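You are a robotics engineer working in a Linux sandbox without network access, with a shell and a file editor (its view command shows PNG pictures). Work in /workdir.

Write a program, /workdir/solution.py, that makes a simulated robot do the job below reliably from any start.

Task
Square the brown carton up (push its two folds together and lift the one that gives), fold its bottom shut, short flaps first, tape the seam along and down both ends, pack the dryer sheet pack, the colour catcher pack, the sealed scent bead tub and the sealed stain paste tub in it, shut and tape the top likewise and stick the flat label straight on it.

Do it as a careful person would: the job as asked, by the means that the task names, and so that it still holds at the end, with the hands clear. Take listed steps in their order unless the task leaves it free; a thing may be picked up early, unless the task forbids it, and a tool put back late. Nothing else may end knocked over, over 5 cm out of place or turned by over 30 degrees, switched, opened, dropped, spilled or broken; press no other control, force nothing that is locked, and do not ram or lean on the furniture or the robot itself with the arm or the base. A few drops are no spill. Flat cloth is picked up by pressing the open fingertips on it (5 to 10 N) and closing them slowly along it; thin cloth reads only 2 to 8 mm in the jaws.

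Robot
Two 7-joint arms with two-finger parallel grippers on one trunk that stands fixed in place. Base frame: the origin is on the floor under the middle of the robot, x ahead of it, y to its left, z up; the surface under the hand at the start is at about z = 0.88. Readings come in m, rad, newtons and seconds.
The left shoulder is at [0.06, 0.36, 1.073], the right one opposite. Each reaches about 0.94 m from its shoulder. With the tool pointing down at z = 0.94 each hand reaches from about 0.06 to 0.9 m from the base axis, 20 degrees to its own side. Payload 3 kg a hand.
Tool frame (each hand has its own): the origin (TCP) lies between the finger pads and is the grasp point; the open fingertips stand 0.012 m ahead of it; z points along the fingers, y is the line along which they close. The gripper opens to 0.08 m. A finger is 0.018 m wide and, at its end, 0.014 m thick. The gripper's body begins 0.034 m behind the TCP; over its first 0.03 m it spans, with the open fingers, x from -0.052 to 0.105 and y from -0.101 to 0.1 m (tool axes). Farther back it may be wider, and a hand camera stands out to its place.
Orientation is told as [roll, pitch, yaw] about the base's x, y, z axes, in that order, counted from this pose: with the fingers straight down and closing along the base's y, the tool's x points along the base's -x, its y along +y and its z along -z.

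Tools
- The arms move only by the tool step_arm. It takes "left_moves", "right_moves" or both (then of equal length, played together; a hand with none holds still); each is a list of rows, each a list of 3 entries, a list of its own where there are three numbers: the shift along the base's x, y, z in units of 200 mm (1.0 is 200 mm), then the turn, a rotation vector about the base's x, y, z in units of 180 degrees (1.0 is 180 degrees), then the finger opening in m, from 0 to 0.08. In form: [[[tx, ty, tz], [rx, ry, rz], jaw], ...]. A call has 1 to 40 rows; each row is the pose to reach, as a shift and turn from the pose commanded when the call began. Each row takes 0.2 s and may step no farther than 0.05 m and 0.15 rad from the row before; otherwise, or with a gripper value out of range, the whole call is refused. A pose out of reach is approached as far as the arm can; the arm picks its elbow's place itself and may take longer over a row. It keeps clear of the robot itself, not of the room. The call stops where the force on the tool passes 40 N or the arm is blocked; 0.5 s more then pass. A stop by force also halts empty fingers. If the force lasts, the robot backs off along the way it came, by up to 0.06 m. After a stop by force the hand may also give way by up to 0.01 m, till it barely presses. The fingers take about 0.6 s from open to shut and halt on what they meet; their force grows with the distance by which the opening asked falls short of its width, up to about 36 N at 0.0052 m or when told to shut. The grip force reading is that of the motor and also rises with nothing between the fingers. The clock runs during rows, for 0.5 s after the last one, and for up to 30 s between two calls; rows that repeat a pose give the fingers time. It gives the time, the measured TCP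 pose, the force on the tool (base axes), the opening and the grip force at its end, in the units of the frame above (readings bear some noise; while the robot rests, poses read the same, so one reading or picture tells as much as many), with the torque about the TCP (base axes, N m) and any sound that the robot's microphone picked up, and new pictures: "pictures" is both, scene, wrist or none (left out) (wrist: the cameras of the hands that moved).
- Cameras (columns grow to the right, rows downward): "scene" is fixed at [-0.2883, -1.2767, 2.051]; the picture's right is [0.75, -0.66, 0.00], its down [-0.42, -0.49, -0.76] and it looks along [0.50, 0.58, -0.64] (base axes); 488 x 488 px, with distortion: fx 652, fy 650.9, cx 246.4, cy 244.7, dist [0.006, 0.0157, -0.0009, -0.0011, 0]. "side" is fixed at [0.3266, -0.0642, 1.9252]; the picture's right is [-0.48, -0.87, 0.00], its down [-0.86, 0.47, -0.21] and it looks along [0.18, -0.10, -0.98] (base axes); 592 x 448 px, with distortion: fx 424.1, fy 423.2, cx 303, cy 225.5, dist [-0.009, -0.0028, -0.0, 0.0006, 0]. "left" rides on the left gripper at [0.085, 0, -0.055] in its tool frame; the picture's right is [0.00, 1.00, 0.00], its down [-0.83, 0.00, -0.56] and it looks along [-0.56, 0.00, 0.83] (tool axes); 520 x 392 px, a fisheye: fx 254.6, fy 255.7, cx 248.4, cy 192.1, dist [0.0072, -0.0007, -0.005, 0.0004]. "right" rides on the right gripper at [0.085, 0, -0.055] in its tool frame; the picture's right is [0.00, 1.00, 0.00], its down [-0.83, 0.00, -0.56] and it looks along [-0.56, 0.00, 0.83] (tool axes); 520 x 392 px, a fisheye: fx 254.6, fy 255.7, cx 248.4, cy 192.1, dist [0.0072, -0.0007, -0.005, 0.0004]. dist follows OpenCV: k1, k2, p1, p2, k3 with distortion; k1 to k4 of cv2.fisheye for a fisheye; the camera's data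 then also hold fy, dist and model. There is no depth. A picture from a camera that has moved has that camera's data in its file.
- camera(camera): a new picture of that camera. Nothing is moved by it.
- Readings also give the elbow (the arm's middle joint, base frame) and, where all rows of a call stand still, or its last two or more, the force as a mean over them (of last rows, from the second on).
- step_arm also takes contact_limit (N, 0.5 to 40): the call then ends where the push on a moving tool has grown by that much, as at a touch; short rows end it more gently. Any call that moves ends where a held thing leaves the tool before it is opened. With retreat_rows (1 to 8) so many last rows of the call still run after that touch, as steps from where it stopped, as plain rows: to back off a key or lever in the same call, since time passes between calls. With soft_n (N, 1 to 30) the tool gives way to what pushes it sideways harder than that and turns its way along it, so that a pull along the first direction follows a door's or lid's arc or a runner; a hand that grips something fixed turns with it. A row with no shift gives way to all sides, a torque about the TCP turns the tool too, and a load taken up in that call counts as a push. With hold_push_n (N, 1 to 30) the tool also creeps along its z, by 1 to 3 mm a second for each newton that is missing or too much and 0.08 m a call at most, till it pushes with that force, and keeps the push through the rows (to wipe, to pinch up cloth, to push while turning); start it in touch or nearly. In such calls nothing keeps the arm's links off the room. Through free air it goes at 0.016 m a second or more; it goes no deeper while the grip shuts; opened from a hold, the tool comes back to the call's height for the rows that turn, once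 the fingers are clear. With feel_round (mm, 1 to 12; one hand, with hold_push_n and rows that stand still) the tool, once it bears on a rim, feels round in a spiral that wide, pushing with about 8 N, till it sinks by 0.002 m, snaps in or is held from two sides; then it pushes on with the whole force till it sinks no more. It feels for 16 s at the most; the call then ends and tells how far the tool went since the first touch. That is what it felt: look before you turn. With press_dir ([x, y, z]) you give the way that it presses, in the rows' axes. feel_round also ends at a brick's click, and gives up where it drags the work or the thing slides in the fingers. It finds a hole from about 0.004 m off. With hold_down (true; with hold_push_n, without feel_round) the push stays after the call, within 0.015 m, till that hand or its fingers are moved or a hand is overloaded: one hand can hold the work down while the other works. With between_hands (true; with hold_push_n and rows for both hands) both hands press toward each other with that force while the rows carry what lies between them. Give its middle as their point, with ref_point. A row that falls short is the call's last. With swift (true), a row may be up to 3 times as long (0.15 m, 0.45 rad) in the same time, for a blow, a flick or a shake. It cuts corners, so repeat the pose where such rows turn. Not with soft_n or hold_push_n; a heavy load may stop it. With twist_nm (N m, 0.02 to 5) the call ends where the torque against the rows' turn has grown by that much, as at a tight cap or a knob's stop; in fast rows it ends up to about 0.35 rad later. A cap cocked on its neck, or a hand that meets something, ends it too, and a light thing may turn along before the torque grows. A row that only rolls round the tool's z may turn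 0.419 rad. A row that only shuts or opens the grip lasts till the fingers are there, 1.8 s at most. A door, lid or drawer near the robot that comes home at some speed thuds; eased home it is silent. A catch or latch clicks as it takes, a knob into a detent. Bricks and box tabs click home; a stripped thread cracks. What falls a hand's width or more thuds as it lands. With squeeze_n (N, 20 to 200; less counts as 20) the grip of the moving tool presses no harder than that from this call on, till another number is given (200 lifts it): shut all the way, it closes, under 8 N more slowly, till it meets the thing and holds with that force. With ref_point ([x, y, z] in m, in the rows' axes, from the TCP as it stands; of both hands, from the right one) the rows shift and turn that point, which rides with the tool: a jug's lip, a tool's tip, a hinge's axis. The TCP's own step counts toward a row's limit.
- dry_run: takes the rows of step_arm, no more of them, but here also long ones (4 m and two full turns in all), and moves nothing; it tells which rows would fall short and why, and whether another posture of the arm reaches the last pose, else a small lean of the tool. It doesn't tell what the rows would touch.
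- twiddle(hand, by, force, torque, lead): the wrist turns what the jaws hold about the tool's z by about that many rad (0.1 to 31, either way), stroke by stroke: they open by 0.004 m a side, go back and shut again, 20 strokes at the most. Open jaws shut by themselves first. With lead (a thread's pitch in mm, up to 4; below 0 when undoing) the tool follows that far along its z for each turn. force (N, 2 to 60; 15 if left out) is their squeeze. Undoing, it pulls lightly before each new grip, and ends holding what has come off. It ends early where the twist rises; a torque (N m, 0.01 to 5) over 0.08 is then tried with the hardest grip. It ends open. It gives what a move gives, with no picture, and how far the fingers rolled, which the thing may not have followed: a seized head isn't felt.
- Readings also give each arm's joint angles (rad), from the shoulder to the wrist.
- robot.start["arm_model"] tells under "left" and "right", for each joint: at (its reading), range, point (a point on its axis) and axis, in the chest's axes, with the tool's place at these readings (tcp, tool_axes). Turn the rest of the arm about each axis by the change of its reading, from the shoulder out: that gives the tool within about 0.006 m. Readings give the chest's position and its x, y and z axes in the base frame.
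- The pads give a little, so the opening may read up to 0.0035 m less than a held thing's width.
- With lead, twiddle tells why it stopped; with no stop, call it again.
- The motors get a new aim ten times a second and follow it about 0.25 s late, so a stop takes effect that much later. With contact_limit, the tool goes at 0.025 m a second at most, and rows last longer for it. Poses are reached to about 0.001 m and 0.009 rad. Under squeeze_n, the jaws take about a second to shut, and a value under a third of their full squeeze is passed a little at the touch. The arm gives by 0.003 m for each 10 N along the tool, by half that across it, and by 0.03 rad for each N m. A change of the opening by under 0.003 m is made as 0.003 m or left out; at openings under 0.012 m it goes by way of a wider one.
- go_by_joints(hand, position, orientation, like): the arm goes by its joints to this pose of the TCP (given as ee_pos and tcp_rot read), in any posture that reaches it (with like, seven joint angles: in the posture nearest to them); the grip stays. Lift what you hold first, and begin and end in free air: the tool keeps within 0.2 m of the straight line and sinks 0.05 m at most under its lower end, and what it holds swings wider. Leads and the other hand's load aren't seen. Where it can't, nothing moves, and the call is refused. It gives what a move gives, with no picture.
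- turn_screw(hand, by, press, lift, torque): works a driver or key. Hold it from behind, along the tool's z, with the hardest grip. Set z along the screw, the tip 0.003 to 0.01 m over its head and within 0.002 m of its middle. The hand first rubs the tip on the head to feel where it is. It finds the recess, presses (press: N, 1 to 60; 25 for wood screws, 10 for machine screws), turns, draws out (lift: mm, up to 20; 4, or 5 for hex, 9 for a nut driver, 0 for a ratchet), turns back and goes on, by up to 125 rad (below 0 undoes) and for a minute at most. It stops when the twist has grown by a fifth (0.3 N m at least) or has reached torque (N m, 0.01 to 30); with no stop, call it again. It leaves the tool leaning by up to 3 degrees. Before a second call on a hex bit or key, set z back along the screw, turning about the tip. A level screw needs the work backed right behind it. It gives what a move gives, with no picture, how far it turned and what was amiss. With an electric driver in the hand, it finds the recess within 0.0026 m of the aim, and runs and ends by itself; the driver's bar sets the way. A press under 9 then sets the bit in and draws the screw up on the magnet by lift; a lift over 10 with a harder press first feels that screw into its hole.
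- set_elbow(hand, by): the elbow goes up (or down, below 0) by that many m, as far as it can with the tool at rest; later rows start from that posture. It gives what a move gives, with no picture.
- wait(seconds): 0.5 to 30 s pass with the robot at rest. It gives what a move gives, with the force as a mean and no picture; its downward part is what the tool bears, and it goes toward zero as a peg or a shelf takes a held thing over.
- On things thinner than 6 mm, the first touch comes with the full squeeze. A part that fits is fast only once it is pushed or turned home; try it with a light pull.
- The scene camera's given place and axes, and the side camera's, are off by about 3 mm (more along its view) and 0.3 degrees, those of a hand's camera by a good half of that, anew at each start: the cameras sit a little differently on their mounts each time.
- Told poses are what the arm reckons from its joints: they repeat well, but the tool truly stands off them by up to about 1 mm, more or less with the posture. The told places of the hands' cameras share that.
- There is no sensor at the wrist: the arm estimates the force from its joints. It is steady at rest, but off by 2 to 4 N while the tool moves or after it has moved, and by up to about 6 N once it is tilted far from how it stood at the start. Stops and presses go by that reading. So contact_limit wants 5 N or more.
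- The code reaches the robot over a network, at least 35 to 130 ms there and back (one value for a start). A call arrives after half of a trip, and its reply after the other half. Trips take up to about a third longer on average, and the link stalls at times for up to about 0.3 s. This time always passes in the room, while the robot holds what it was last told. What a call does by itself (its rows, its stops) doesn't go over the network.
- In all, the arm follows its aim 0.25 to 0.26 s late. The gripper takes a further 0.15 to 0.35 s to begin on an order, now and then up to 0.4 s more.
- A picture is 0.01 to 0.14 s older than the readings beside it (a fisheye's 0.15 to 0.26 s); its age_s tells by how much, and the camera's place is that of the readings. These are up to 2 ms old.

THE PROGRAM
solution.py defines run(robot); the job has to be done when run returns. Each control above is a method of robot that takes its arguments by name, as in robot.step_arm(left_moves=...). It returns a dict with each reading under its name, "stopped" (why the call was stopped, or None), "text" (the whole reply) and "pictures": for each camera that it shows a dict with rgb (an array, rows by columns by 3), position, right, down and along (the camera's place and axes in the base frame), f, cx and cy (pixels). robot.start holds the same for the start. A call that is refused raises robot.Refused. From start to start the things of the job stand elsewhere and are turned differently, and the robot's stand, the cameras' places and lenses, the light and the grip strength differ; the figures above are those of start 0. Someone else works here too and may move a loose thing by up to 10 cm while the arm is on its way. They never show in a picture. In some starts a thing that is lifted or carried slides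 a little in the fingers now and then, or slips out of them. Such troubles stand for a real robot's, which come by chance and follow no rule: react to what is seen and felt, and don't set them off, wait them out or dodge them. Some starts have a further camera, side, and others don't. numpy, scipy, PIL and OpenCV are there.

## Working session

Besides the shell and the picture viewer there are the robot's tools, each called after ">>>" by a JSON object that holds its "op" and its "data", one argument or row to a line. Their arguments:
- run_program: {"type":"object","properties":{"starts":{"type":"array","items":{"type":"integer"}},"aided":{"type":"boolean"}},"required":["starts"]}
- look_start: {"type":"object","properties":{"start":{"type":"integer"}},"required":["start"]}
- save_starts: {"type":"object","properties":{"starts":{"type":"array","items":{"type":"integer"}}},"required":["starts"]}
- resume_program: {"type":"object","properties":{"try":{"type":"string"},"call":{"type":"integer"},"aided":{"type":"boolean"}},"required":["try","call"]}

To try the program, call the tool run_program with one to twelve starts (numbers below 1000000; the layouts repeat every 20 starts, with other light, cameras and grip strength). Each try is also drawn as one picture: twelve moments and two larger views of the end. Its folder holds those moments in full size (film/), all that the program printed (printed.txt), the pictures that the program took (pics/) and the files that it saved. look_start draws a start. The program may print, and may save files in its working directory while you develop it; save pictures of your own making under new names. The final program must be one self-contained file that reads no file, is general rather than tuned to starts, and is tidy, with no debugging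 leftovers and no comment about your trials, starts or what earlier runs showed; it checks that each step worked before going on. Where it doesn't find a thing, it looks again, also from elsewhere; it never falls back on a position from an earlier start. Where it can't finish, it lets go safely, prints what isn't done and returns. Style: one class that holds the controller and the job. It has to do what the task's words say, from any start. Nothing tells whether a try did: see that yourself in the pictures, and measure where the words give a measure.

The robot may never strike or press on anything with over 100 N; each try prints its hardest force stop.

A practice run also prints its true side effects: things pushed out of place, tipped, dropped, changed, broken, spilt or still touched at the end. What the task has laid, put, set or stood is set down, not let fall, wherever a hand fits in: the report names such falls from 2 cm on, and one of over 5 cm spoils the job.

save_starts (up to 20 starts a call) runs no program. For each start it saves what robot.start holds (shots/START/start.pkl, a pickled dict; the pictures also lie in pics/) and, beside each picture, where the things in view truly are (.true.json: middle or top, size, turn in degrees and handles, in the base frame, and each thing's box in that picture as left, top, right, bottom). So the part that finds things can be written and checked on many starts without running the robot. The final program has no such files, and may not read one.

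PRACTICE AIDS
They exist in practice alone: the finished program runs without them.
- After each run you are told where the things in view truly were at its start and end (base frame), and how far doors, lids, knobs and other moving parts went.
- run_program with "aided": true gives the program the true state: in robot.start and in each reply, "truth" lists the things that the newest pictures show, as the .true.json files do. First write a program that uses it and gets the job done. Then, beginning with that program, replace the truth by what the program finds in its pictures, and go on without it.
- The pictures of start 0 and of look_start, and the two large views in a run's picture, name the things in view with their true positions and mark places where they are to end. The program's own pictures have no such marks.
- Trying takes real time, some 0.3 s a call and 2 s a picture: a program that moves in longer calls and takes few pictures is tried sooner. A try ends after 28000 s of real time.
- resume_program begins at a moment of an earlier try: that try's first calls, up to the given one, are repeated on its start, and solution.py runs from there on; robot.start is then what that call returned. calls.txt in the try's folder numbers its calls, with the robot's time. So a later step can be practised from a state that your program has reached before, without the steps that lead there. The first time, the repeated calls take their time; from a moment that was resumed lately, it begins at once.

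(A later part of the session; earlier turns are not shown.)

View /workdir/v/m.png

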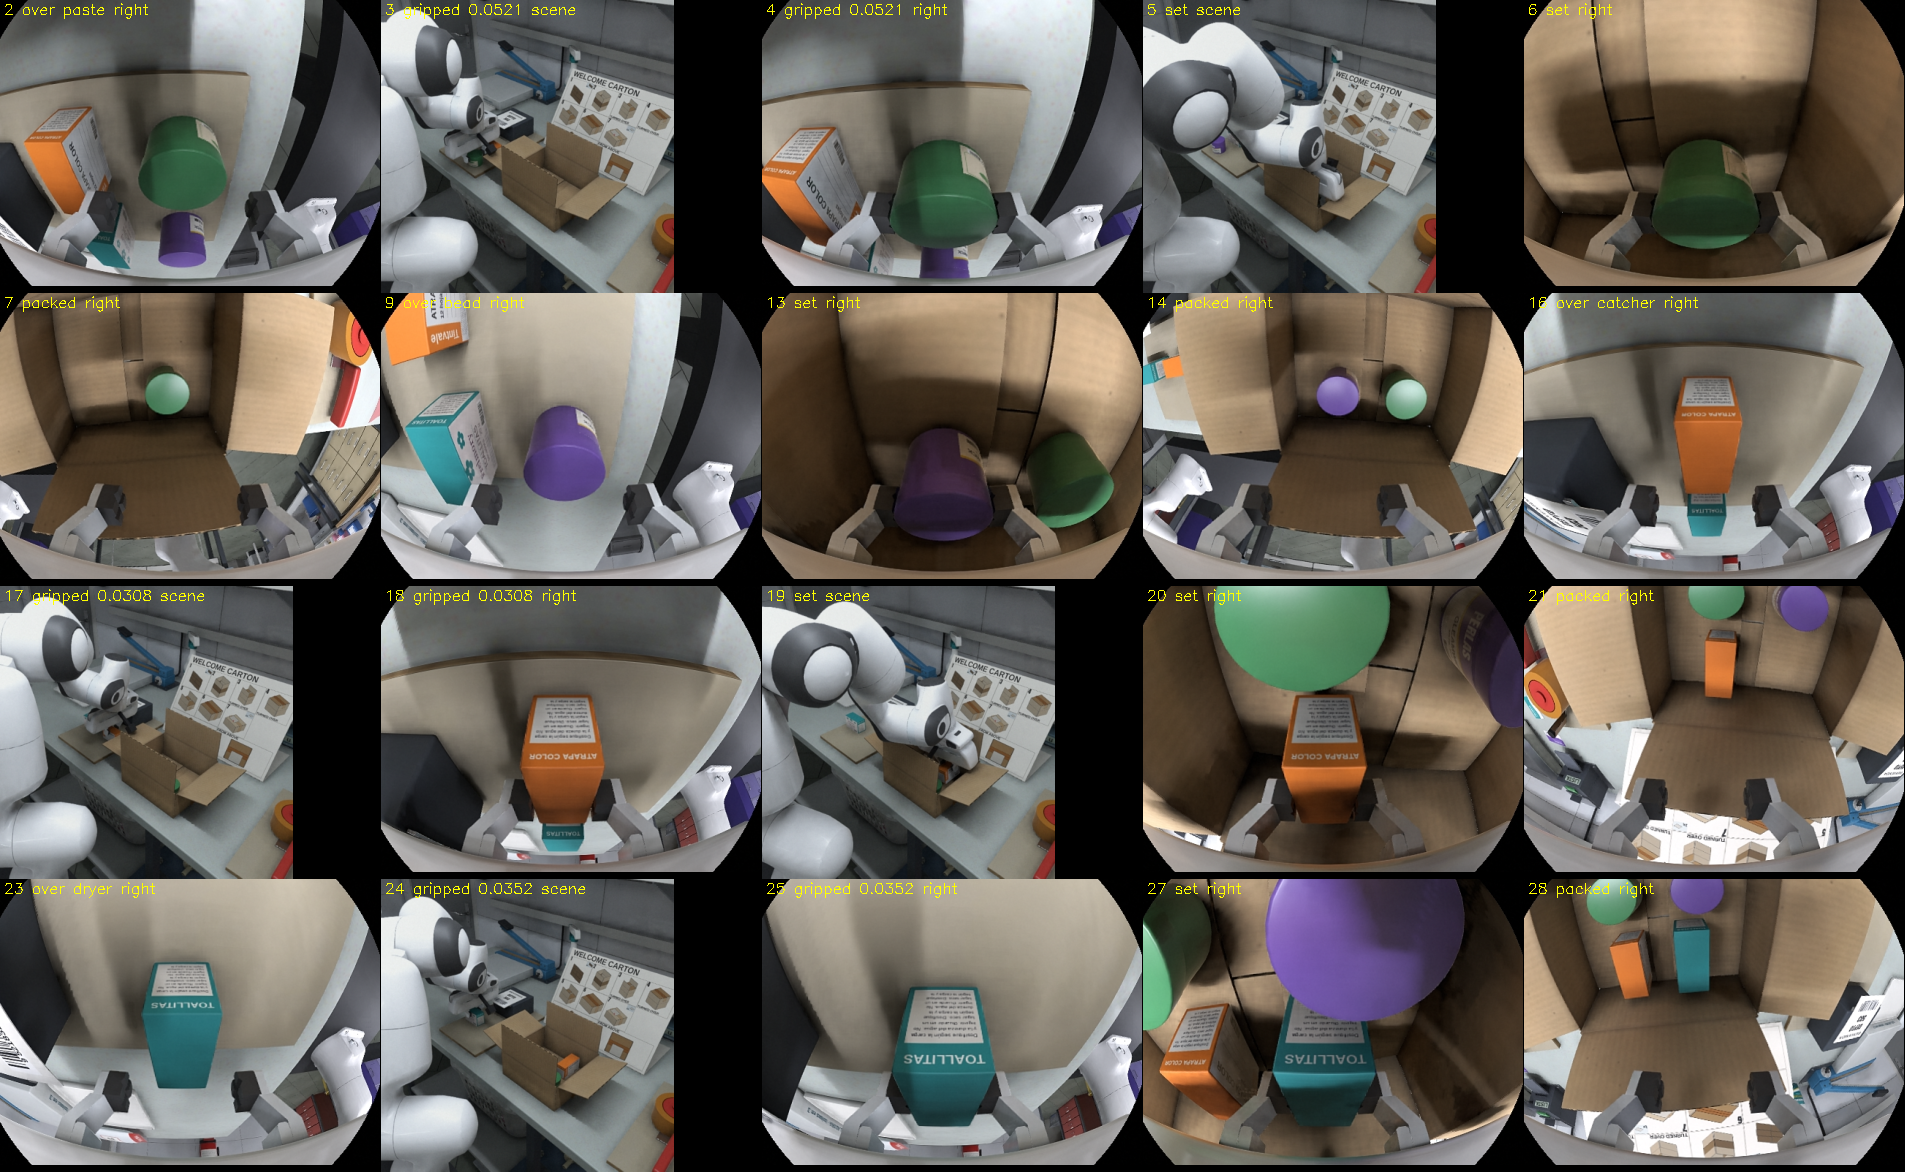

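```bash
cd /workdir && cat dev/job.py
```

```text
import numpy as np
import cv2
from scipy.spatial.transform import Rotation as Rot

X, Y, Z = np.eye(3)
DOWN = np.diag([-1.0, 1.0, -1.0])
SIDE = {"left": 1.0, "right": -1.0}

LENGTH, WIDTH, HEIGHT, CARD, FLAP = 0.21, 0.185, 0.091, 0.0035, 0.094
SHORT_HINGE = 0.041
TIP_EDGE = np.array([-0.009, 0.0, 0.012])
HEEL = np.array([-0.052, 0.0, -0.034])


def vec(*values):
    return np.array(values, float)


def unit(v):
    return np.asarray(v, float) / np.linalg.norm(v)


def turn(axis, degrees):
    return Rot.from_rotvec(unit(axis) * np.radians(degrees)).as_matrix()


def tool(z, x):
    z = unit(z)
    x = unit(x - z * np.dot(x, z))
    return np.column_stack([x, np.cross(z, x), z])


def cos(degrees):
    return np.cos(np.radians(degrees))


def sin(degrees):
    return np.sin(np.radians(degrees))


ITEMS = {"paste": (0.053, 0.053, 0.04), "bead": (0.049, 0.049, 0.048), "catcher": (0.032, 0.07, 0.046), "dryer": (0.036, 0.075, 0.05)}
GUN_GRIP = vec(-0.186, 0.034, 0.0)
GUN_HOLD = turn(Y, -14) @ DOWN


class Packer:
    def __init__(self, robot):
        self.robot = robot
        self.now = robot.start
        self.aim = {hand: self.measured(hand) for hand in SIDE}
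        self.jaw = {hand: 0.08 for hand in SIDE}
        self.table = 0.88

    def measured(self, hand):
        return (np.array(self.now[hand + "_ee_pos"], float),
                Rot.from_euler("xyz", self.now[hand + "_tcp_rot"]).as_matrix() @ DOWN)

    def force(self, hand):
        return np.array(self.now.get(hand + "_mean force", self.now[hand + "_wrist_force"]), float)

    def play(self, rows, **options):
        count = len(next(iter(rows.values())))
        for first in range(0, count, 40):
            moves = {}
            for hand, path in rows.items():
                p0, R0 = self.aim[hand]
                moves[hand + "_moves"] = [[((p - p0) / 0.2).tolist(),
                                           (Rot.from_matrix(R @ R0.T).as_rotvec() / np.pi).tolist(), float(jaw)]
                                          for p, R, jaw in path[first:first + 40]]
            self.now = self.robot.step_arm(**moves, **options)
            short = "out of reach" in self.now["text"]
            loose = short or self.now["stopped"] or "soft_n" in options or "hold_push_n" in options
            for hand, path in rows.items():
                p, R, self.jaw[hand] = path[first:first + 40][-1]
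                self.aim[hand] = self.measured(hand) if loose else (p, R)
            if self.now["stopped"]:
                return False
        return True

    def go(self, left=None, right=None, speed=0.2, spin=0.65, hold=0, **options):
        ways = {}
        for hand, way in (("left", left), ("right", right)):
            if way is None:
                continue
            ways[hand] = [(*self.aim[hand], self.jaw[hand])]
            for point in [way] if isinstance(way, tuple) else way:
                point = point + (None,) * (3 - len(point))
                ways[hand].append(tuple(old if new is None else new for new, old in zip(point, ways[hand][-1])))
        rows = {hand: [] for hand in ways}
        for k in range(1, max(len(way) for way in ways.values())):
            legs = {hand: (way[min(k - 1, len(way) - 1)], way[min(k, len(way) - 1)]) for hand, way in ways.items()}
            turns = {hand: Rot.from_matrix(b[1] @ a[1].T).as_rotvec() for hand, (a, b) in legs.items()}
            seconds = max(max(np.linalg.norm(b[0] - a[0]) / speed, np.linalg.norm(turns[hand]) / spin)
                          for hand, (a, b) in legs.items())
            count = max(1, int(np.ceil(seconds / 0.2 - 1e-6)))
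            for hand, (a, b) in legs.items():
                rows[hand] += [(a[0] + t * (b[0] - a[0]), Rot.from_rotvec(t * turns[hand]).as_matrix() @ a[1], b[2])
                               for t in np.arange(1, count + 1) / count]
        return self.play({hand: path + path[-1:] * hold for hand, path in rows.items()}, **options)

    def free(self, *hands):
        for hand in hands or SIDE:
            self.aim[hand] = self.measured(hand)

    def swing(self, hand, p, R, like):
        self.now = self.robot.go_by_joints(hand=hand, position=p.tolist(), like=list(like),
                                           orientation=Rot.from_matrix(R @ DOWN.T).as_euler("xyz").tolist())
        self.free(hand)

    def both(self, pairs, **options):
        return self.go(left=[pair[0] for pair in pairs], right=[pair[1] for pair in pairs], **options)

    # ---- squaring

    def drag_flat(self):
        middle, along = self.find_flat()
        self.go(right=[(middle + 0.15 * Z, tool(-Z, np.cross(along, Z)), 0.08), (middle + 0.035 * Z,)],
                left=(self.spot + vec(-0.05, 0.37, 0.27), tool(-Z, Y), 0.05))
        self.go(right=(middle + 0.01 * Z,), contact_limit=8)
        self.go(right=(vec(*self.spot[:2], self.aim["right"][0][2]), DOWN), speed=0.05, spin=0.3, hold_push_n=8)
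        self.go(right=(self.spot + 0.1 * Z,))
        self.free()

    def fold_poses(self, fold, angle, press, shift=0.0, tilt=-8.0, cover=0.0045, lean=0.0, up=0.0):
        corner = fold - shift * Y
        R = turn(X, -tilt) @ tool(-Z, Y)
        height = 0.002 + 0.012 * cos(tilt) + 0.009 * abs(sin(tilt))

        def wall(z):
            return CARD * sin(angle) - max(0.0, z - CARD * (1 + cos(angle))) * cos(angle) / sin(angle)

        stop = max(wall(height + p[2]) - p[1] for p in (R @ TIP_EDGE, R @ vec(-0.009, 0, 0.007), R @ HEEL))
        edge = corner + vec(0, -LENGTH - WIDTH * cos(angle) - CARD * sin(angle),
                            CARD + WIDTH * sin(angle) - CARD * cos(angle))
        slope = min(lean, 90 - angle)
        tip = edge + cover * vec(0, sin(slope), -cos(slope))
        R2 = turn(X, lean) @ tool(-Z, Y)
        return ((corner + vec(0, stop - press / 2, height + up), R, 0.05),
                (tip - R2 @ vec(0.009, 0, 0.012) + vec(0, press / 2, up), R2, 0.05))

    def square_up(self):
        middle, along = self.find_flat()
        fold = middle + (LENGTH + WIDTH) / 2 * Y

        def arc(*steps, **options):
            self.both([self.fold_poses(fold, *step) for step in steps], **options)
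            self.note("arc %s" % (steps[-1],))

        arc((2, -0.016, 0, -8, 0.0045, 0, 0.1), (2, -0.016, 0, -8, 0.0045, 0, 0.02))
        arc((2, -0.016), (2, 0.016), (7, 0.017, 0.002), (14, 0.016, 0.006), speed=0.03)
        arc((20, 0.009, 0.03), (28, 0.007, 0.08), (36, 0.006, 0.125), (40, 0.005, 0.13, 8), speed=0.06)
        arc((50, 0.004, 0.13, 20), (60, 0.004, 0.13, 24), (68, 0.003, 0.13, 24, 0.0045, 8), speed=0.06)
        arc((76, 0.001, 0.13, 24, 0.006, 14), (82, 0.0, 0.13, 24, 0.015, 14), (88, 0.0, 0.13, 24, 0.035, 8), speed=0.05)
        self.go(right=(None,), hold=8, hold_push_n=12)
        self.note("pinned")
        self.state()
        corner = fold - 0.13 * Y

        def on_top(hand, angle, up):
            along = 0.04 if hand == "left" else LENGTH - 0.015
            return (corner + vec(0, -along - WIDTH * cos(angle), 2 * CARD + WIDTH * sin(angle) + 0.013 + up),
                    turn(X, -12 * SIDE[hand]) @ tool(-Z, Y))

        p = self.aim["left"][0]
        self.go(left=[(p + vec(0, 0.01, 0.03),), (p + vec(0, 0.015, 0.23),), on_top("left", 88, 0.025)])
        self.go(left=on_top("left", 88, -0.005), speed=0.03)
        self.note("on top")
        p = self.aim["right"][0]
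        self.go(right=[(p + vec(0, -0.008, 0.015),), (p + vec(0, -0.008, 0.07),)], speed=0.1)
        self.free("right")
        self.go(right=[on_top("right", 88, 0.015), on_top("right", 88, -0.005)], speed=0.04)
        p = self.aim["left"][0]
        self.go(left=[(p + 0.03 * Z,), (p + vec(0, 0.17, 0.06),)])
        self.go(right=[on_top("right", a, -0.004) for a in range(90, 131, 4)], speed=0.06)
        self.note("over")
        self.now = self.robot.wait(seconds=25)
        self.note("overbent")
        self.go(right=[on_top("right", a, -0.004) for a in range(128, 87, -4)], speed=0.06)
        self.go(right=on_top("right", 88, 0.03), speed=0.04)
        self.note("square")

    # ---- turning the carton over

    def squeeze_poses(self, axis, roll, tilt, gap):
        R = turn(Y, roll) @ turn(X, -tilt) @ tool(Y, Z)
        right = axis - (LENGTH / 2 + CARD + gap + 0.009 * abs(sin(tilt))) * Y - R @ vec(0, 0, 0.012)
        pivot = turn(Z, 12) @ turn(X, 30) @ tool(-Y, Z)
        left = axis + (LENGTH / 2 + CARD + gap) * Y - pivot @ vec(0.009, 0.014 * np.sign(-pivot[1, 1]), 0.012)
        return (left, pivot, 0.0), (right, R, 0.07)

    def roll_over(self, centre, half, grip, goal, rolls, tilts, lift):
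        """half: half sizes (x, z) at the start; grip: axis from the centre."""
        def squeeze(k, gap, up):
            angle = k * (rolls[1] - rolls[0])
            c = centre + k * (goal - centre)
            c[2] = self.table + up + half[0] * abs(sin(angle)) + half[1] * abs(cos(angle))
            return self.squeeze_poses(c + turn(Y, angle) @ grip, rolls[0] + angle, tilts[0] + k * (tilts[1] - tilts[0]), gap)

        self.both([squeeze(0, 0.04, 0.12), squeeze(0, 0.03, 0)])
        self.note("beside")
        self.both([squeeze(0, -0.005, 0)], speed=0.03, hold=2)
        self.note("squeezed")
        self.both([squeeze(0, -0.005, lift)], speed=0.04)
        for ks in np.linspace(0, 1, 19)[1:].reshape(6, 3):
            self.both([squeeze(k, -0.005, lift) for k in ks], speed=0.12, spin=0.5)
            self.note("roll %.0f" % (ks[-1] * 180))
        self.note("turned")
        self.both([squeeze(1, -0.005, 0.0), squeeze(1, 0.01, 0.0)], speed=0.03)
        self.both([squeeze(1, 0.03, 0.03)])
        self.note("down")

    def stand_up(self):
        centre = self.find_lying()
        self.go(right=(centre + vec(-0.02, -0.2, 0.2), DOWN), left=(centre + vec(-0.02, 0.22, 0.2), DOWN))
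        self.roll_over(centre, (HEIGHT / 2 + FLAP, WIDTH / 2 + CARD), 0.028 * Z, self.spot, (-90, 0), (0, 0), 0.012)
        self.centre = vec(*self.spot[:2], self.table + HEIGHT / 2 + FLAP)

    # ---- folding

    def short_pose(self, hand, angle, away=0.0, jaw=0.08, up=0.0):
        s = SIDE[hand]
        lever = 0.032
        point = vec(-0.034, s * (LENGTH / 2 + CARD / 2 - lever * sin(angle) + CARD / 2 * cos(angle) + away),
                    SHORT_HINGE + lever * cos(angle) + CARD / 2 * sin(angle) + up)
        R = turn(Y, 35) @ turn(X, s * 18 * angle / 92) @ tool(-s * Y, Z)
        return self.centre + point - R @ (TIP_EDGE - s * (jaw / 2 + 0.014) * Y), R, jaw

    def far_pose(self, angle, up=0.0):
        lever = 0.072
        point = vec(WIDTH / 2 + CARD / 2 - lever * sin(angle) + CARD / 2 * cos(angle), -0.02,
                    HEIGHT / 2 + lever * cos(angle) + CARD / 2 * sin(angle) + up)
        R = turn(Y, 25) @ DOWN
        return self.centre + point - R @ vec(0.009, 0, 0.012) + 0.018 * max(0.0, sin(angle - 65)) * Z, R, 0.08

    def near_pose(self, angle, up=0.0, out=0.0):
        lever, jaw = 0.076, 0.035
        point = vec(-(WIDTH / 2 + CARD / 2 - lever * sin(angle) + CARD / 2 * cos(angle)), LENGTH / 2 - 0.02 + out,
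                    HEIGHT / 2 + lever * cos(angle) + CARD / 2 * sin(angle) + up)
        R = turn(X, 25) @ tool(-Y, Z)
        return self.centre + point - R @ TIP_EDGE + jaw / 2 * X, R, jaw

    def fold_flaps(self, first=0):
        self.both([[self.short_pose(h, 0, 0.03) for h in SIDE]])
        for angles in ((0, 15, 30), (45, 60), (70, 80, 90, 95)):
            self.both([[self.short_pose(h, a) for h in SIDE] for a in angles], speed=0.03)
            self.note("short %d" % angles[-1])
        for jaws in ((0.076, 0.072, 0.068, 0.064, 0.06), (0.056, 0.052, 0.048, 0.044), (0.04, 0.036, 0.032, 0.028)):
            self.both([[self.short_pose(h, 95, jaw=jaw) for h in SIDE] for jaw in jaws])
            self.note("pinch %.3f" % jaws[-1], ("scene", "right"))
        self.go(right=[self.short_pose("right", 95, jaw=0.04, up=0.005), self.short_pose("right", 95, 0.06, 0.04, 0.005)], speed=0.05)
        self.note("right out")
        self.go(right=[(self.aim["right"][0] + vec(0, -0.01, 0.15),), self.far_pose(-10, 0.06), self.far_pose(-10)])
        self.note("behind")
        for angles in ((0, 10, 20, 30), (40, 50, 60), (70, 80, 92)):
            self.go(right=[self.far_pose(a) for a in angles], speed=0.05)
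            self.note("far %d" % angles[-1])
        self.go(left=[self.short_pose("left", 95, jaw=0.06, up=0.005), self.short_pose("left", 95, 0.06, 0.06, 0.005)], speed=0.05)
        self.note("left out")
        self.go(left=[self.near_pose(10, out=0.05), self.near_pose(10)])
        for angles in ((20, 30, 40), (50, 60, 70), (80, 90, 94)):
            self.go(left=[self.near_pose(a) for a in angles], speed=0.05)
            self.note("near %d" % angles[-1])
        self.go(right=self.far_pose(90, 0.08))
        self.note("held")

    # ---- taping

    def on_lid(self, across, along, up):
        return self.centre + turn(Z, self.yaw) @ vec(across, along, HEIGHT / 2 + CARD / 2 + up)

    def take_gun(self):
        roller, G = self.find_gun()
        p, R = self.gun_home = roller + G @ GUN_GRIP, G @ GUN_HOLD
        self.go(right=[(p + 0.12 * Z, R, 0.06), (p + 0.04 * Z,)])
        self.go(right=(p,), speed=0.06, hold=1)
        self.go(right=(None, None, 0.0), hold=2)
        self.go(right=(p + 0.03 * Z,), speed=0.06)
        self.go(right=(p + 0.25 * Z,))

    def return_gun(self):
        p, R = self.gun_home
        self.go(right=[(p + 0.25 * Z, R), (p + 0.02 * Z,)])
        self.go(right=(p,), speed=0.03, hold=1)
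        self.go(right=(None, None, 0.06), hold=1)
        self.go(right=(p + 0.25 * Z,))

    def gun_pose(self, along, up, lean):
        G = turn(Z, self.yaw) @ turn(X, -lean) @ np.column_stack([-Z, -Y, -X])
        return self.on_lid(0, along, up) + G @ GUN_GRIP, G @ GUN_HOLD

    def hold_pose(self, up):
        R = turn(Z, 5) @ turn(X, 48) @ tool(-Y, Z)
        return self.on_lid(0, 0.03, up) - R @ TIP_EDGE, R, 0.08

    def slide(self, goal, yaw):
        def pose(centre, yaw, up):
            return centre + (HEIGHT / 2 + CARD / 2 + 0.012 + up) * Z, turn(Z, yaw) @ tool(-Z, -Y), 0.08

        goal = vec(*goal[:2], self.centre[2])
        by = yaw - self.yaw
        self.go(right=pose(self.centre, self.yaw, 0.075))
        self.go(right=pose(self.centre, self.yaw, -0.005), speed=0.05)
        self.note("pressed")
        rounds = max(1, round(abs(by) / 20))
        self.go(right=[pose(self.centre + t * (goal - self.centre) + 0.015 * (turn(Z, 360 * rounds * t) @ X - X),
                            self.yaw + t * by, -0.005)
                       for t in np.linspace(0, 1, 10 * rounds + 1)[1:]], speed=0.1)
        self.go(right=pose(goal, self.yaw + by, 0.08), speed=0.06)
        self.note("slid")
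        self.centre, self.yaw = goal, (yaw + 90) % 180 - 90

    def park_left(self):
        self.go(left=(self.spot + vec(-0.03, 0.3, 0.3), turn(X, 48) @ tool(-Y, Z), 0.08))

    def tape_end(self):
        self.find_carton()
        self.take_gun()
        self.go(left=self.hold_pose(0.08))
        self.go(left=self.hold_pose(-0.01), speed=0.04)
        self.find_carton()
        self.go(right=[self.gun_pose(-0.17, 0.03, -35), self.gun_pose(-0.135, -0.06, -35)])
        self.note("by wall")
        self.state()
        self.go(right=[self.gun_pose(*p) for p in ((-0.114, -0.06, -35), (-0.114, -0.002, -35))], speed=0.03)
        self.note("wall")
        self.go(right=[self.gun_pose(*p) for p in ((-0.119, 0.004, -35), (-0.116, 0.012, -35), (-0.108, 0.015, -30),
                                                   (-0.098, 0.013, -20), (-0.094, 0.011, -10), (-0.045, 0.010, -10))], speed=0.03)
        self.go(left=self.hold_pose(0.04))
        self.park_left()
        self.go(right=self.gun_pose(0.04, 0.010, -10), speed=0.05)
        self.note("top")
        self.state()
        self.go(right=[self.gun_pose(0.02, 0.13, -15), self.gun_pose(-0.17, 0.08, -35)], speed=0.15)
        self.note("cut")
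        self.return_gun()

    def tape_seam(self):
        spot = self.spot + vec(0.02, 0.01, 0)
        self.go(left=(self.aim["left"][0] + 0.08 * Z,), speed=0.1)
        self.park_left()
        self.find_carton()
        self.slide(spot, 20)
        self.tape_end()
        self.find_carton()
        self.slide(spot, -160)
        self.tape_end()

    def turn_upright(self):
        self.find_carton()
        self.slide(self.spot, 0)
        self.go(right=(self.centre + vec(0, -0.22, 0.2), DOWN))
        self.find_carton()
        half = (HEIGHT + FLAP + CARD / 2) / 2
        middle = vec(*self.centre[:2], self.table + half)
        self.roll_over(middle, (WIDTH / 2 + CARD, half), self.centre - middle - 0.024 * Z, self.spot, (-180, 0), (-10, 14), 0.03)
        self.centre = vec(*self.spot[:2], self.table + HEIGHT / 2 + CARD / 2)

    # ---- packing

    def spread_pose(self, hand, angle, lever=0.07, up=0.0):
        s = SIDE[hand]
        R = turn(X, s * 52) @ tool(-s * Y, Z)
        return self.centre + vec(0, s * (LENGTH / 2 + lever * sin(angle)), SHORT_HINGE + lever * cos(angle) + up) - R @ TIP_EDGE, R, 0.08

    def spread_flaps(self):
        self.both([[(self.aim[h][0] + 0.15 * Z,) for h in SIDE]])
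        self.both([[self.spread_pose(h, -25, up=up) for h in SIDE] for up in (0.06, 0)])
        for angles in ((-10, 0, 15, 30), (45, 60), (70, 80), (90, 100), (110,), (120,)):
            self.both([[self.spread_pose(h, a) for h in SIDE] for a in angles], speed=0.05)
            self.note("spread %d" % angles[-1])
        self.now = self.robot.wait(seconds=10)
        self.both([[self.spread_pose(h, a) for h in SIDE] for a in (100, 80, 60, 40)], speed=0.08)
        self.both([[self.spread_pose(h, 40, up=0.08) for h in SIDE]])
        self.note("spread", ("scene", "left"))

    def pack_item(self, name, slot):
        middle, yaw = self.find_item(name)
        width, length, height = ITEMS[name]
        goal = self.centre + turn(Z, self.yaw) @ vec(*slot, 0)
        hand = min(SIDE, key=lambda h: max(np.linalg.norm((p - vec(0.06, 0.36 * SIDE[h], 0))[:2]) for p in (middle, goal)))
        other = "left" if hand == "right" else "right"
        self.go(**{other: (vec(0.4, 0.55 * SIDE[other], 1.2), DOWN)})
        flat = length > width
        pitch = turn(Y, -10 * flat)
        R = turn(Z, (yaw if flat else 0) - 90 * SIDE[hand]) @ pitch @ DOWN
        R2 = turn(Z, self.yaw) @ turn(X, 8 * np.sign(slot[1])) @ turn(Z, 0 if flat else 180) @ pitch @ DOWN
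        grip = max(height - 0.006, 0.045 * flat)
        p = middle + (grip - height / 2) * Z
        high = self.table + 0.2
        self.go(**{hand: [(vec(*self.aim[hand][0][:2], high + 0.04),), (vec(*p[:2], high), R, width + 0.022), (p + 0.03 * Z,)]})
        self.note("over " + name, (hand,))
        self.go(**{hand: (p,)}, speed=0.05, hold=1)
        self.go(**{hand: (None, None, 0.0)}, hold=2, squeeze_n=20)
        self.note("gripped %.4f" % self.now[hand + "_gripper_width"], ("scene", hand))
        goal[2] = self.table + max(2 * CARD + grip + 0.004, 0.05)
        self.go(**{hand: [(vec(*p[:2], high),), (vec(*goal[:2], high), R2), (goal + 0.03 * Z,)]})
        self.go(**{hand: (goal,)}, speed=0.04, hold=1)
        self.note("set", ("scene", hand))
        self.state()
        self.go(**{hand: (None, None, width + 0.012)}, hold=2)
        self.go(**{hand: [(goal + 0.03 * Z,), (vec(*goal[:2], high),)]}, squeeze_n=200)
        self.note("packed", (hand,))

    def pack(self):
        for name, slot in (("paste", (-0.035, -0.036)), ("bead", (-0.035, 0.038)), ("catcher", (0.042, -0.03)), ("dryer", (0.042, 0.03))):
            self.pack_item(name, slot)
```

```bash
cd /workdir && cat dev/harness.py mk.py mont.py ortho.py && ls
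```

```text
import pickle, copy
np.set_printoptions(precision=4, suppress=True, linewidth=160)


class Spy:
    def __init__(self, robot, owner):
        self._r, self._o = robot, owner
        self.start, self.Refused = robot.start, robot.Refused

    def __getattr__(self, name):
        def call(**k):
            o = self._o
            o.states[o.n] = copy.deepcopy({a: v for a, v in o.__dict__.items() if a not in ("robot", "now", "states", "shots", "truth", "quiet")})
            r = getattr(self._r, name)(**k)
            o.n += 1
            extra = [l for l in r["text"].split("\n") if not l.startswith(("left_", "right_", "chest", "clock", "truth", "left joints", "right joints", "stops so far"))]
            if extra and name != "camera":
                print("   [%d]" % o.n, " | ".join(extra)[:330])
            if name == "camera":
                o.truth.update({t["name"]: t for t in r.get("truth", [])})
                o.shots.append((getattr(o, "tag", ""), k["camera"], r["pictures"][k["camera"]], {t["name"]: t for t in r.get("truth", [])}, {h: o.measured(h) for h in SIDE}))
            return r
        return call


class Dev(Packer):
    def __init__(self, robot):
        self.n, self.states, self.shots = 0, {}, []
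        self.truth = {t["name"]: t for t in robot.start.get("truth", [])}
        self.quiet = False
        Packer.__init__(self, Spy(robot, self))
        if STATE:
            self.__dict__.update(pickle.loads(STATE))
        elif "supplies work board" in self.truth:
            self.spot = vec(*self.truth["supplies work board"]["centre"]) + vec(-0.065, -0.34, -0.006)

    def snap(self, cam, tag=""):
        self.tag = tag
        return self.robot.camera(camera=cam)

    def note(self, tag="", cams=("scene",)):
        T = {}
        if not self.quiet:
            for cam in cams:
                T.update({t["name"]: t for t in self.snap(cam, tag).get("truth", [])})
        b = T.get("brown carton", {})
        J = {"".join(w[0] if w != "bottom" else "B" for w in k.split()[2:]): t["now"] for k, t in T.items() if "now" in t and "carton " in k}
        a = J.get("lw", J.get("rw", 180 - J.get("bw", 180)))
        print("[%d] %s" % (self.n, tag), b.get("centre"), b.get("yaw"), b.get("tilt"), "a=%.1f" % a,
              " ".join("%s=%.0f" % (k[:2], v) for k, v in sorted(J.items()) if k[-1] == "f" and abs(v) > 0.9),
              "F", np.round(self.force("left")), np.round(self.force("right")),
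              "err", *[np.round(1000 * (self.measured(h)[0] - self.aim[h][0])).astype(int) for h in SIDE],
              *([] if "red tape gun" not in T else ["gun", np.round(1000 * GUN_HOLD @ self.measured("right")[1].T @ (np.array(T["red tape gun"]["centre"]) - self.measured("right")[0])), self.now["right_gripper_width"]]))

    def state(self, tag=""):
        s = "[%d] %s t=%.1f" % (self.n, tag, self.now["clock"])
        for h in SIDE:
            s += "\n     %s p=%s F=%s T=%s w=%.4f q=%s" % (h[0], self.measured(h)[0], self.now[h + "_wrist_force"], self.now[h + "_torque"], self.now[h + "_gripper_width"], np.round(self.now[h + "_joint angles"], 2))
        print(s)

    def true_flat(self):
        self.snap("scene")
        b = self.truth["brown carton"]
        u = turn(Z, b["yaw"]) @ X
        return vec(*b["centre"][:2], 0.88) + (0.1975 - 0.105) * u, u

    def true_lying(self):
        self.snap("scene")
        b = self.truth["brown carton"]
        return vec(*b["centre"][:2], 0.88 + WIDTH / 2 + CARD)

    def true_carton(self):
        T = {t["name"]: t for t in self.snap("scene")["truth"]}
        b = T["brown carton"]
        yaw = b["yaw"] + 90
        self.yaw += (yaw - self.yaw + 90) % 180 - 90
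        self.centre = vec(*b["centre"]) + turn(Z, b["yaw"]) @ Y * (WIDTH + CARD) / 2 * np.sign(b["centre"][2] - 0.97)

    def true_item(self, name):
        self.snap("scene")
        t = [t for k, t in self.truth.items() if name in k][0]
        return vec(*t["centre"]), t["yaw"] % 180 - 90

    def true_gun(self):
        self.go(right=(self.spot + vec(0.05, -0.35, 0.28), DOWN))
        self.snap("right", "gun")
        g = self.truth["red tape gun"]
        print("gun", g["centre"], g["yaw"])
        G = turn(Z, g["yaw"])
        return np.array(g["centre"]) - G @ vec(-0.1405, 0.0515, 0), G

    def __getattr__(self, name):
        if name.startswith("find_"):
            return getattr(self, "true_" + name[5:])

    def finish(self):
        self.states[self.n] = copy.deepcopy({a: v for a, v in self.__dict__.items() if a not in ("robot", "now", "states", "shots", "truth", "quiet")})
        pickle.dump(self.shots, open("shots.pkl", "wb"))
        pickle.dump(self.states, open("states.pkl", "wb"))


def run(robot):
    c = Dev(robot)
    try:
        script(c)
    finally:
        c.finish()
import sys,glob,pickle,textwrap,os,re
code=sys.argv[1]
if os.path.exists(code): code=open(code).read()
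state=b''
if len(sys.argv)>2:
    d=sorted(glob.glob(f'runs/{sys.argv[2]}*'))[-1]
    state=pickle.dumps(pickle.load(open(d+'/states.pkl','rb'))[int(sys.argv[3])])
job=open('dev/job.py').read().split('\ndef run(robot):')[0]
open('solution.py','w').write(job+'\nSTATE = %r\n'%state+open('dev/harness.py').read()+'\n\ndef script(c):\n'+textwrap.indent(code,'    ')+'\n')
compile(open('solution.py').read(),'solution.py','exec')
import sys,pickle,cv2,numpy as np,glob
run=sys.argv[1]
d=sorted(glob.glob(f'runs/{run}*'))[-1]
S=pickle.load(open(d+'/shots.pkl','rb'))
idx=eval(sys.argv[2]) if len(sys.argv)>2 and sys.argv[2]!='all' else range(len(S))
cols=int(sys.argv[3]) if len(sys.argv)>3 else 3
W=int(sys.argv[4]) if len(sys.argv)>4 else 520
ims=[]
for i in idx:
    if i>=len(S): break
    tag,cam,pic=S[i][:3]
    im=pic['rgb'][:,:,::-1]
    s=min(W/im.shape[1],W*0.77/im.shape[0])
    im=cv2.resize(im,None,fx=s,fy=s,interpolation=cv2.INTER_CUBIC if s>1 else cv2.INTER_AREA)
    c=np.zeros((int(W*0.77)+1,W+1,3),np.uint8); c[:im.shape[0],:im.shape[1]]=im
    cv2.putText(c,f'{i} {tag} {cam}',(3,14),0,0.5,(0,255,255),1)
    ims.append(c)
while len(ims)%cols: ims.append(np.zeros_like(ims[0]))
cv2.imwrite('v/m.png',np.vstack([np.hstack(ims[i:i+cols]) for i in range(0,len(ims),cols)]))
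import numpy as np,cv2,pickle
def project(pic,P):
    d=np.asarray(P,float)-pic['position']
    x,y,z=d@pic['right'],d@pic['down'],d@pic['along']
    k=pic['dist']
    if pic['model']=='fisheye':
        r=np.hypot(x,y)+1e-12; t=np.arctan2(r,z)
        s=t*(1+k[0]*t**2+k[1]*t**4+k[2]*t**6+k[3]*t**8)/r
        a,b=x*s,y*s
    else:
        a,b=x/z,y/z; r2=a*a+b*b; s=1+k[0]*r2+k[1]*r2*r2+k[4]*r2**3
        a,b=a*s+2*k[2]*a*b+k[3]*(r2+2*a*a),b*s+k[2]*(r2+2*b*b)+2*k[3]*a*b
    return np.stack([pic['f']*a+pic['cx'],pic['fy']*b+pic['cy']],-1)
def ortho(pic,x0,x1,y0,y1,z,res):
    xs=np.arange(x1,x0,-res); ys=np.arange(y1,y0,-res)
    Xg,Yg=np.meshgrid(xs,ys,indexing='ij')
    uv=project(pic,np.stack([Xg,Yg,np.full_like(Xg,z)],-1)).astype(np.float32)
    return cv2.remap(np.ascontiguousarray(pic['rgb'][:,:,::-1]),uv[...,0],uv[...,1],cv2.INTER_CUBIC)
ak.py
dev
kin.py
mk.py
mont.py
ortho.py
pics
runs
shots
showtruth.py
solution.py
start0
v
```

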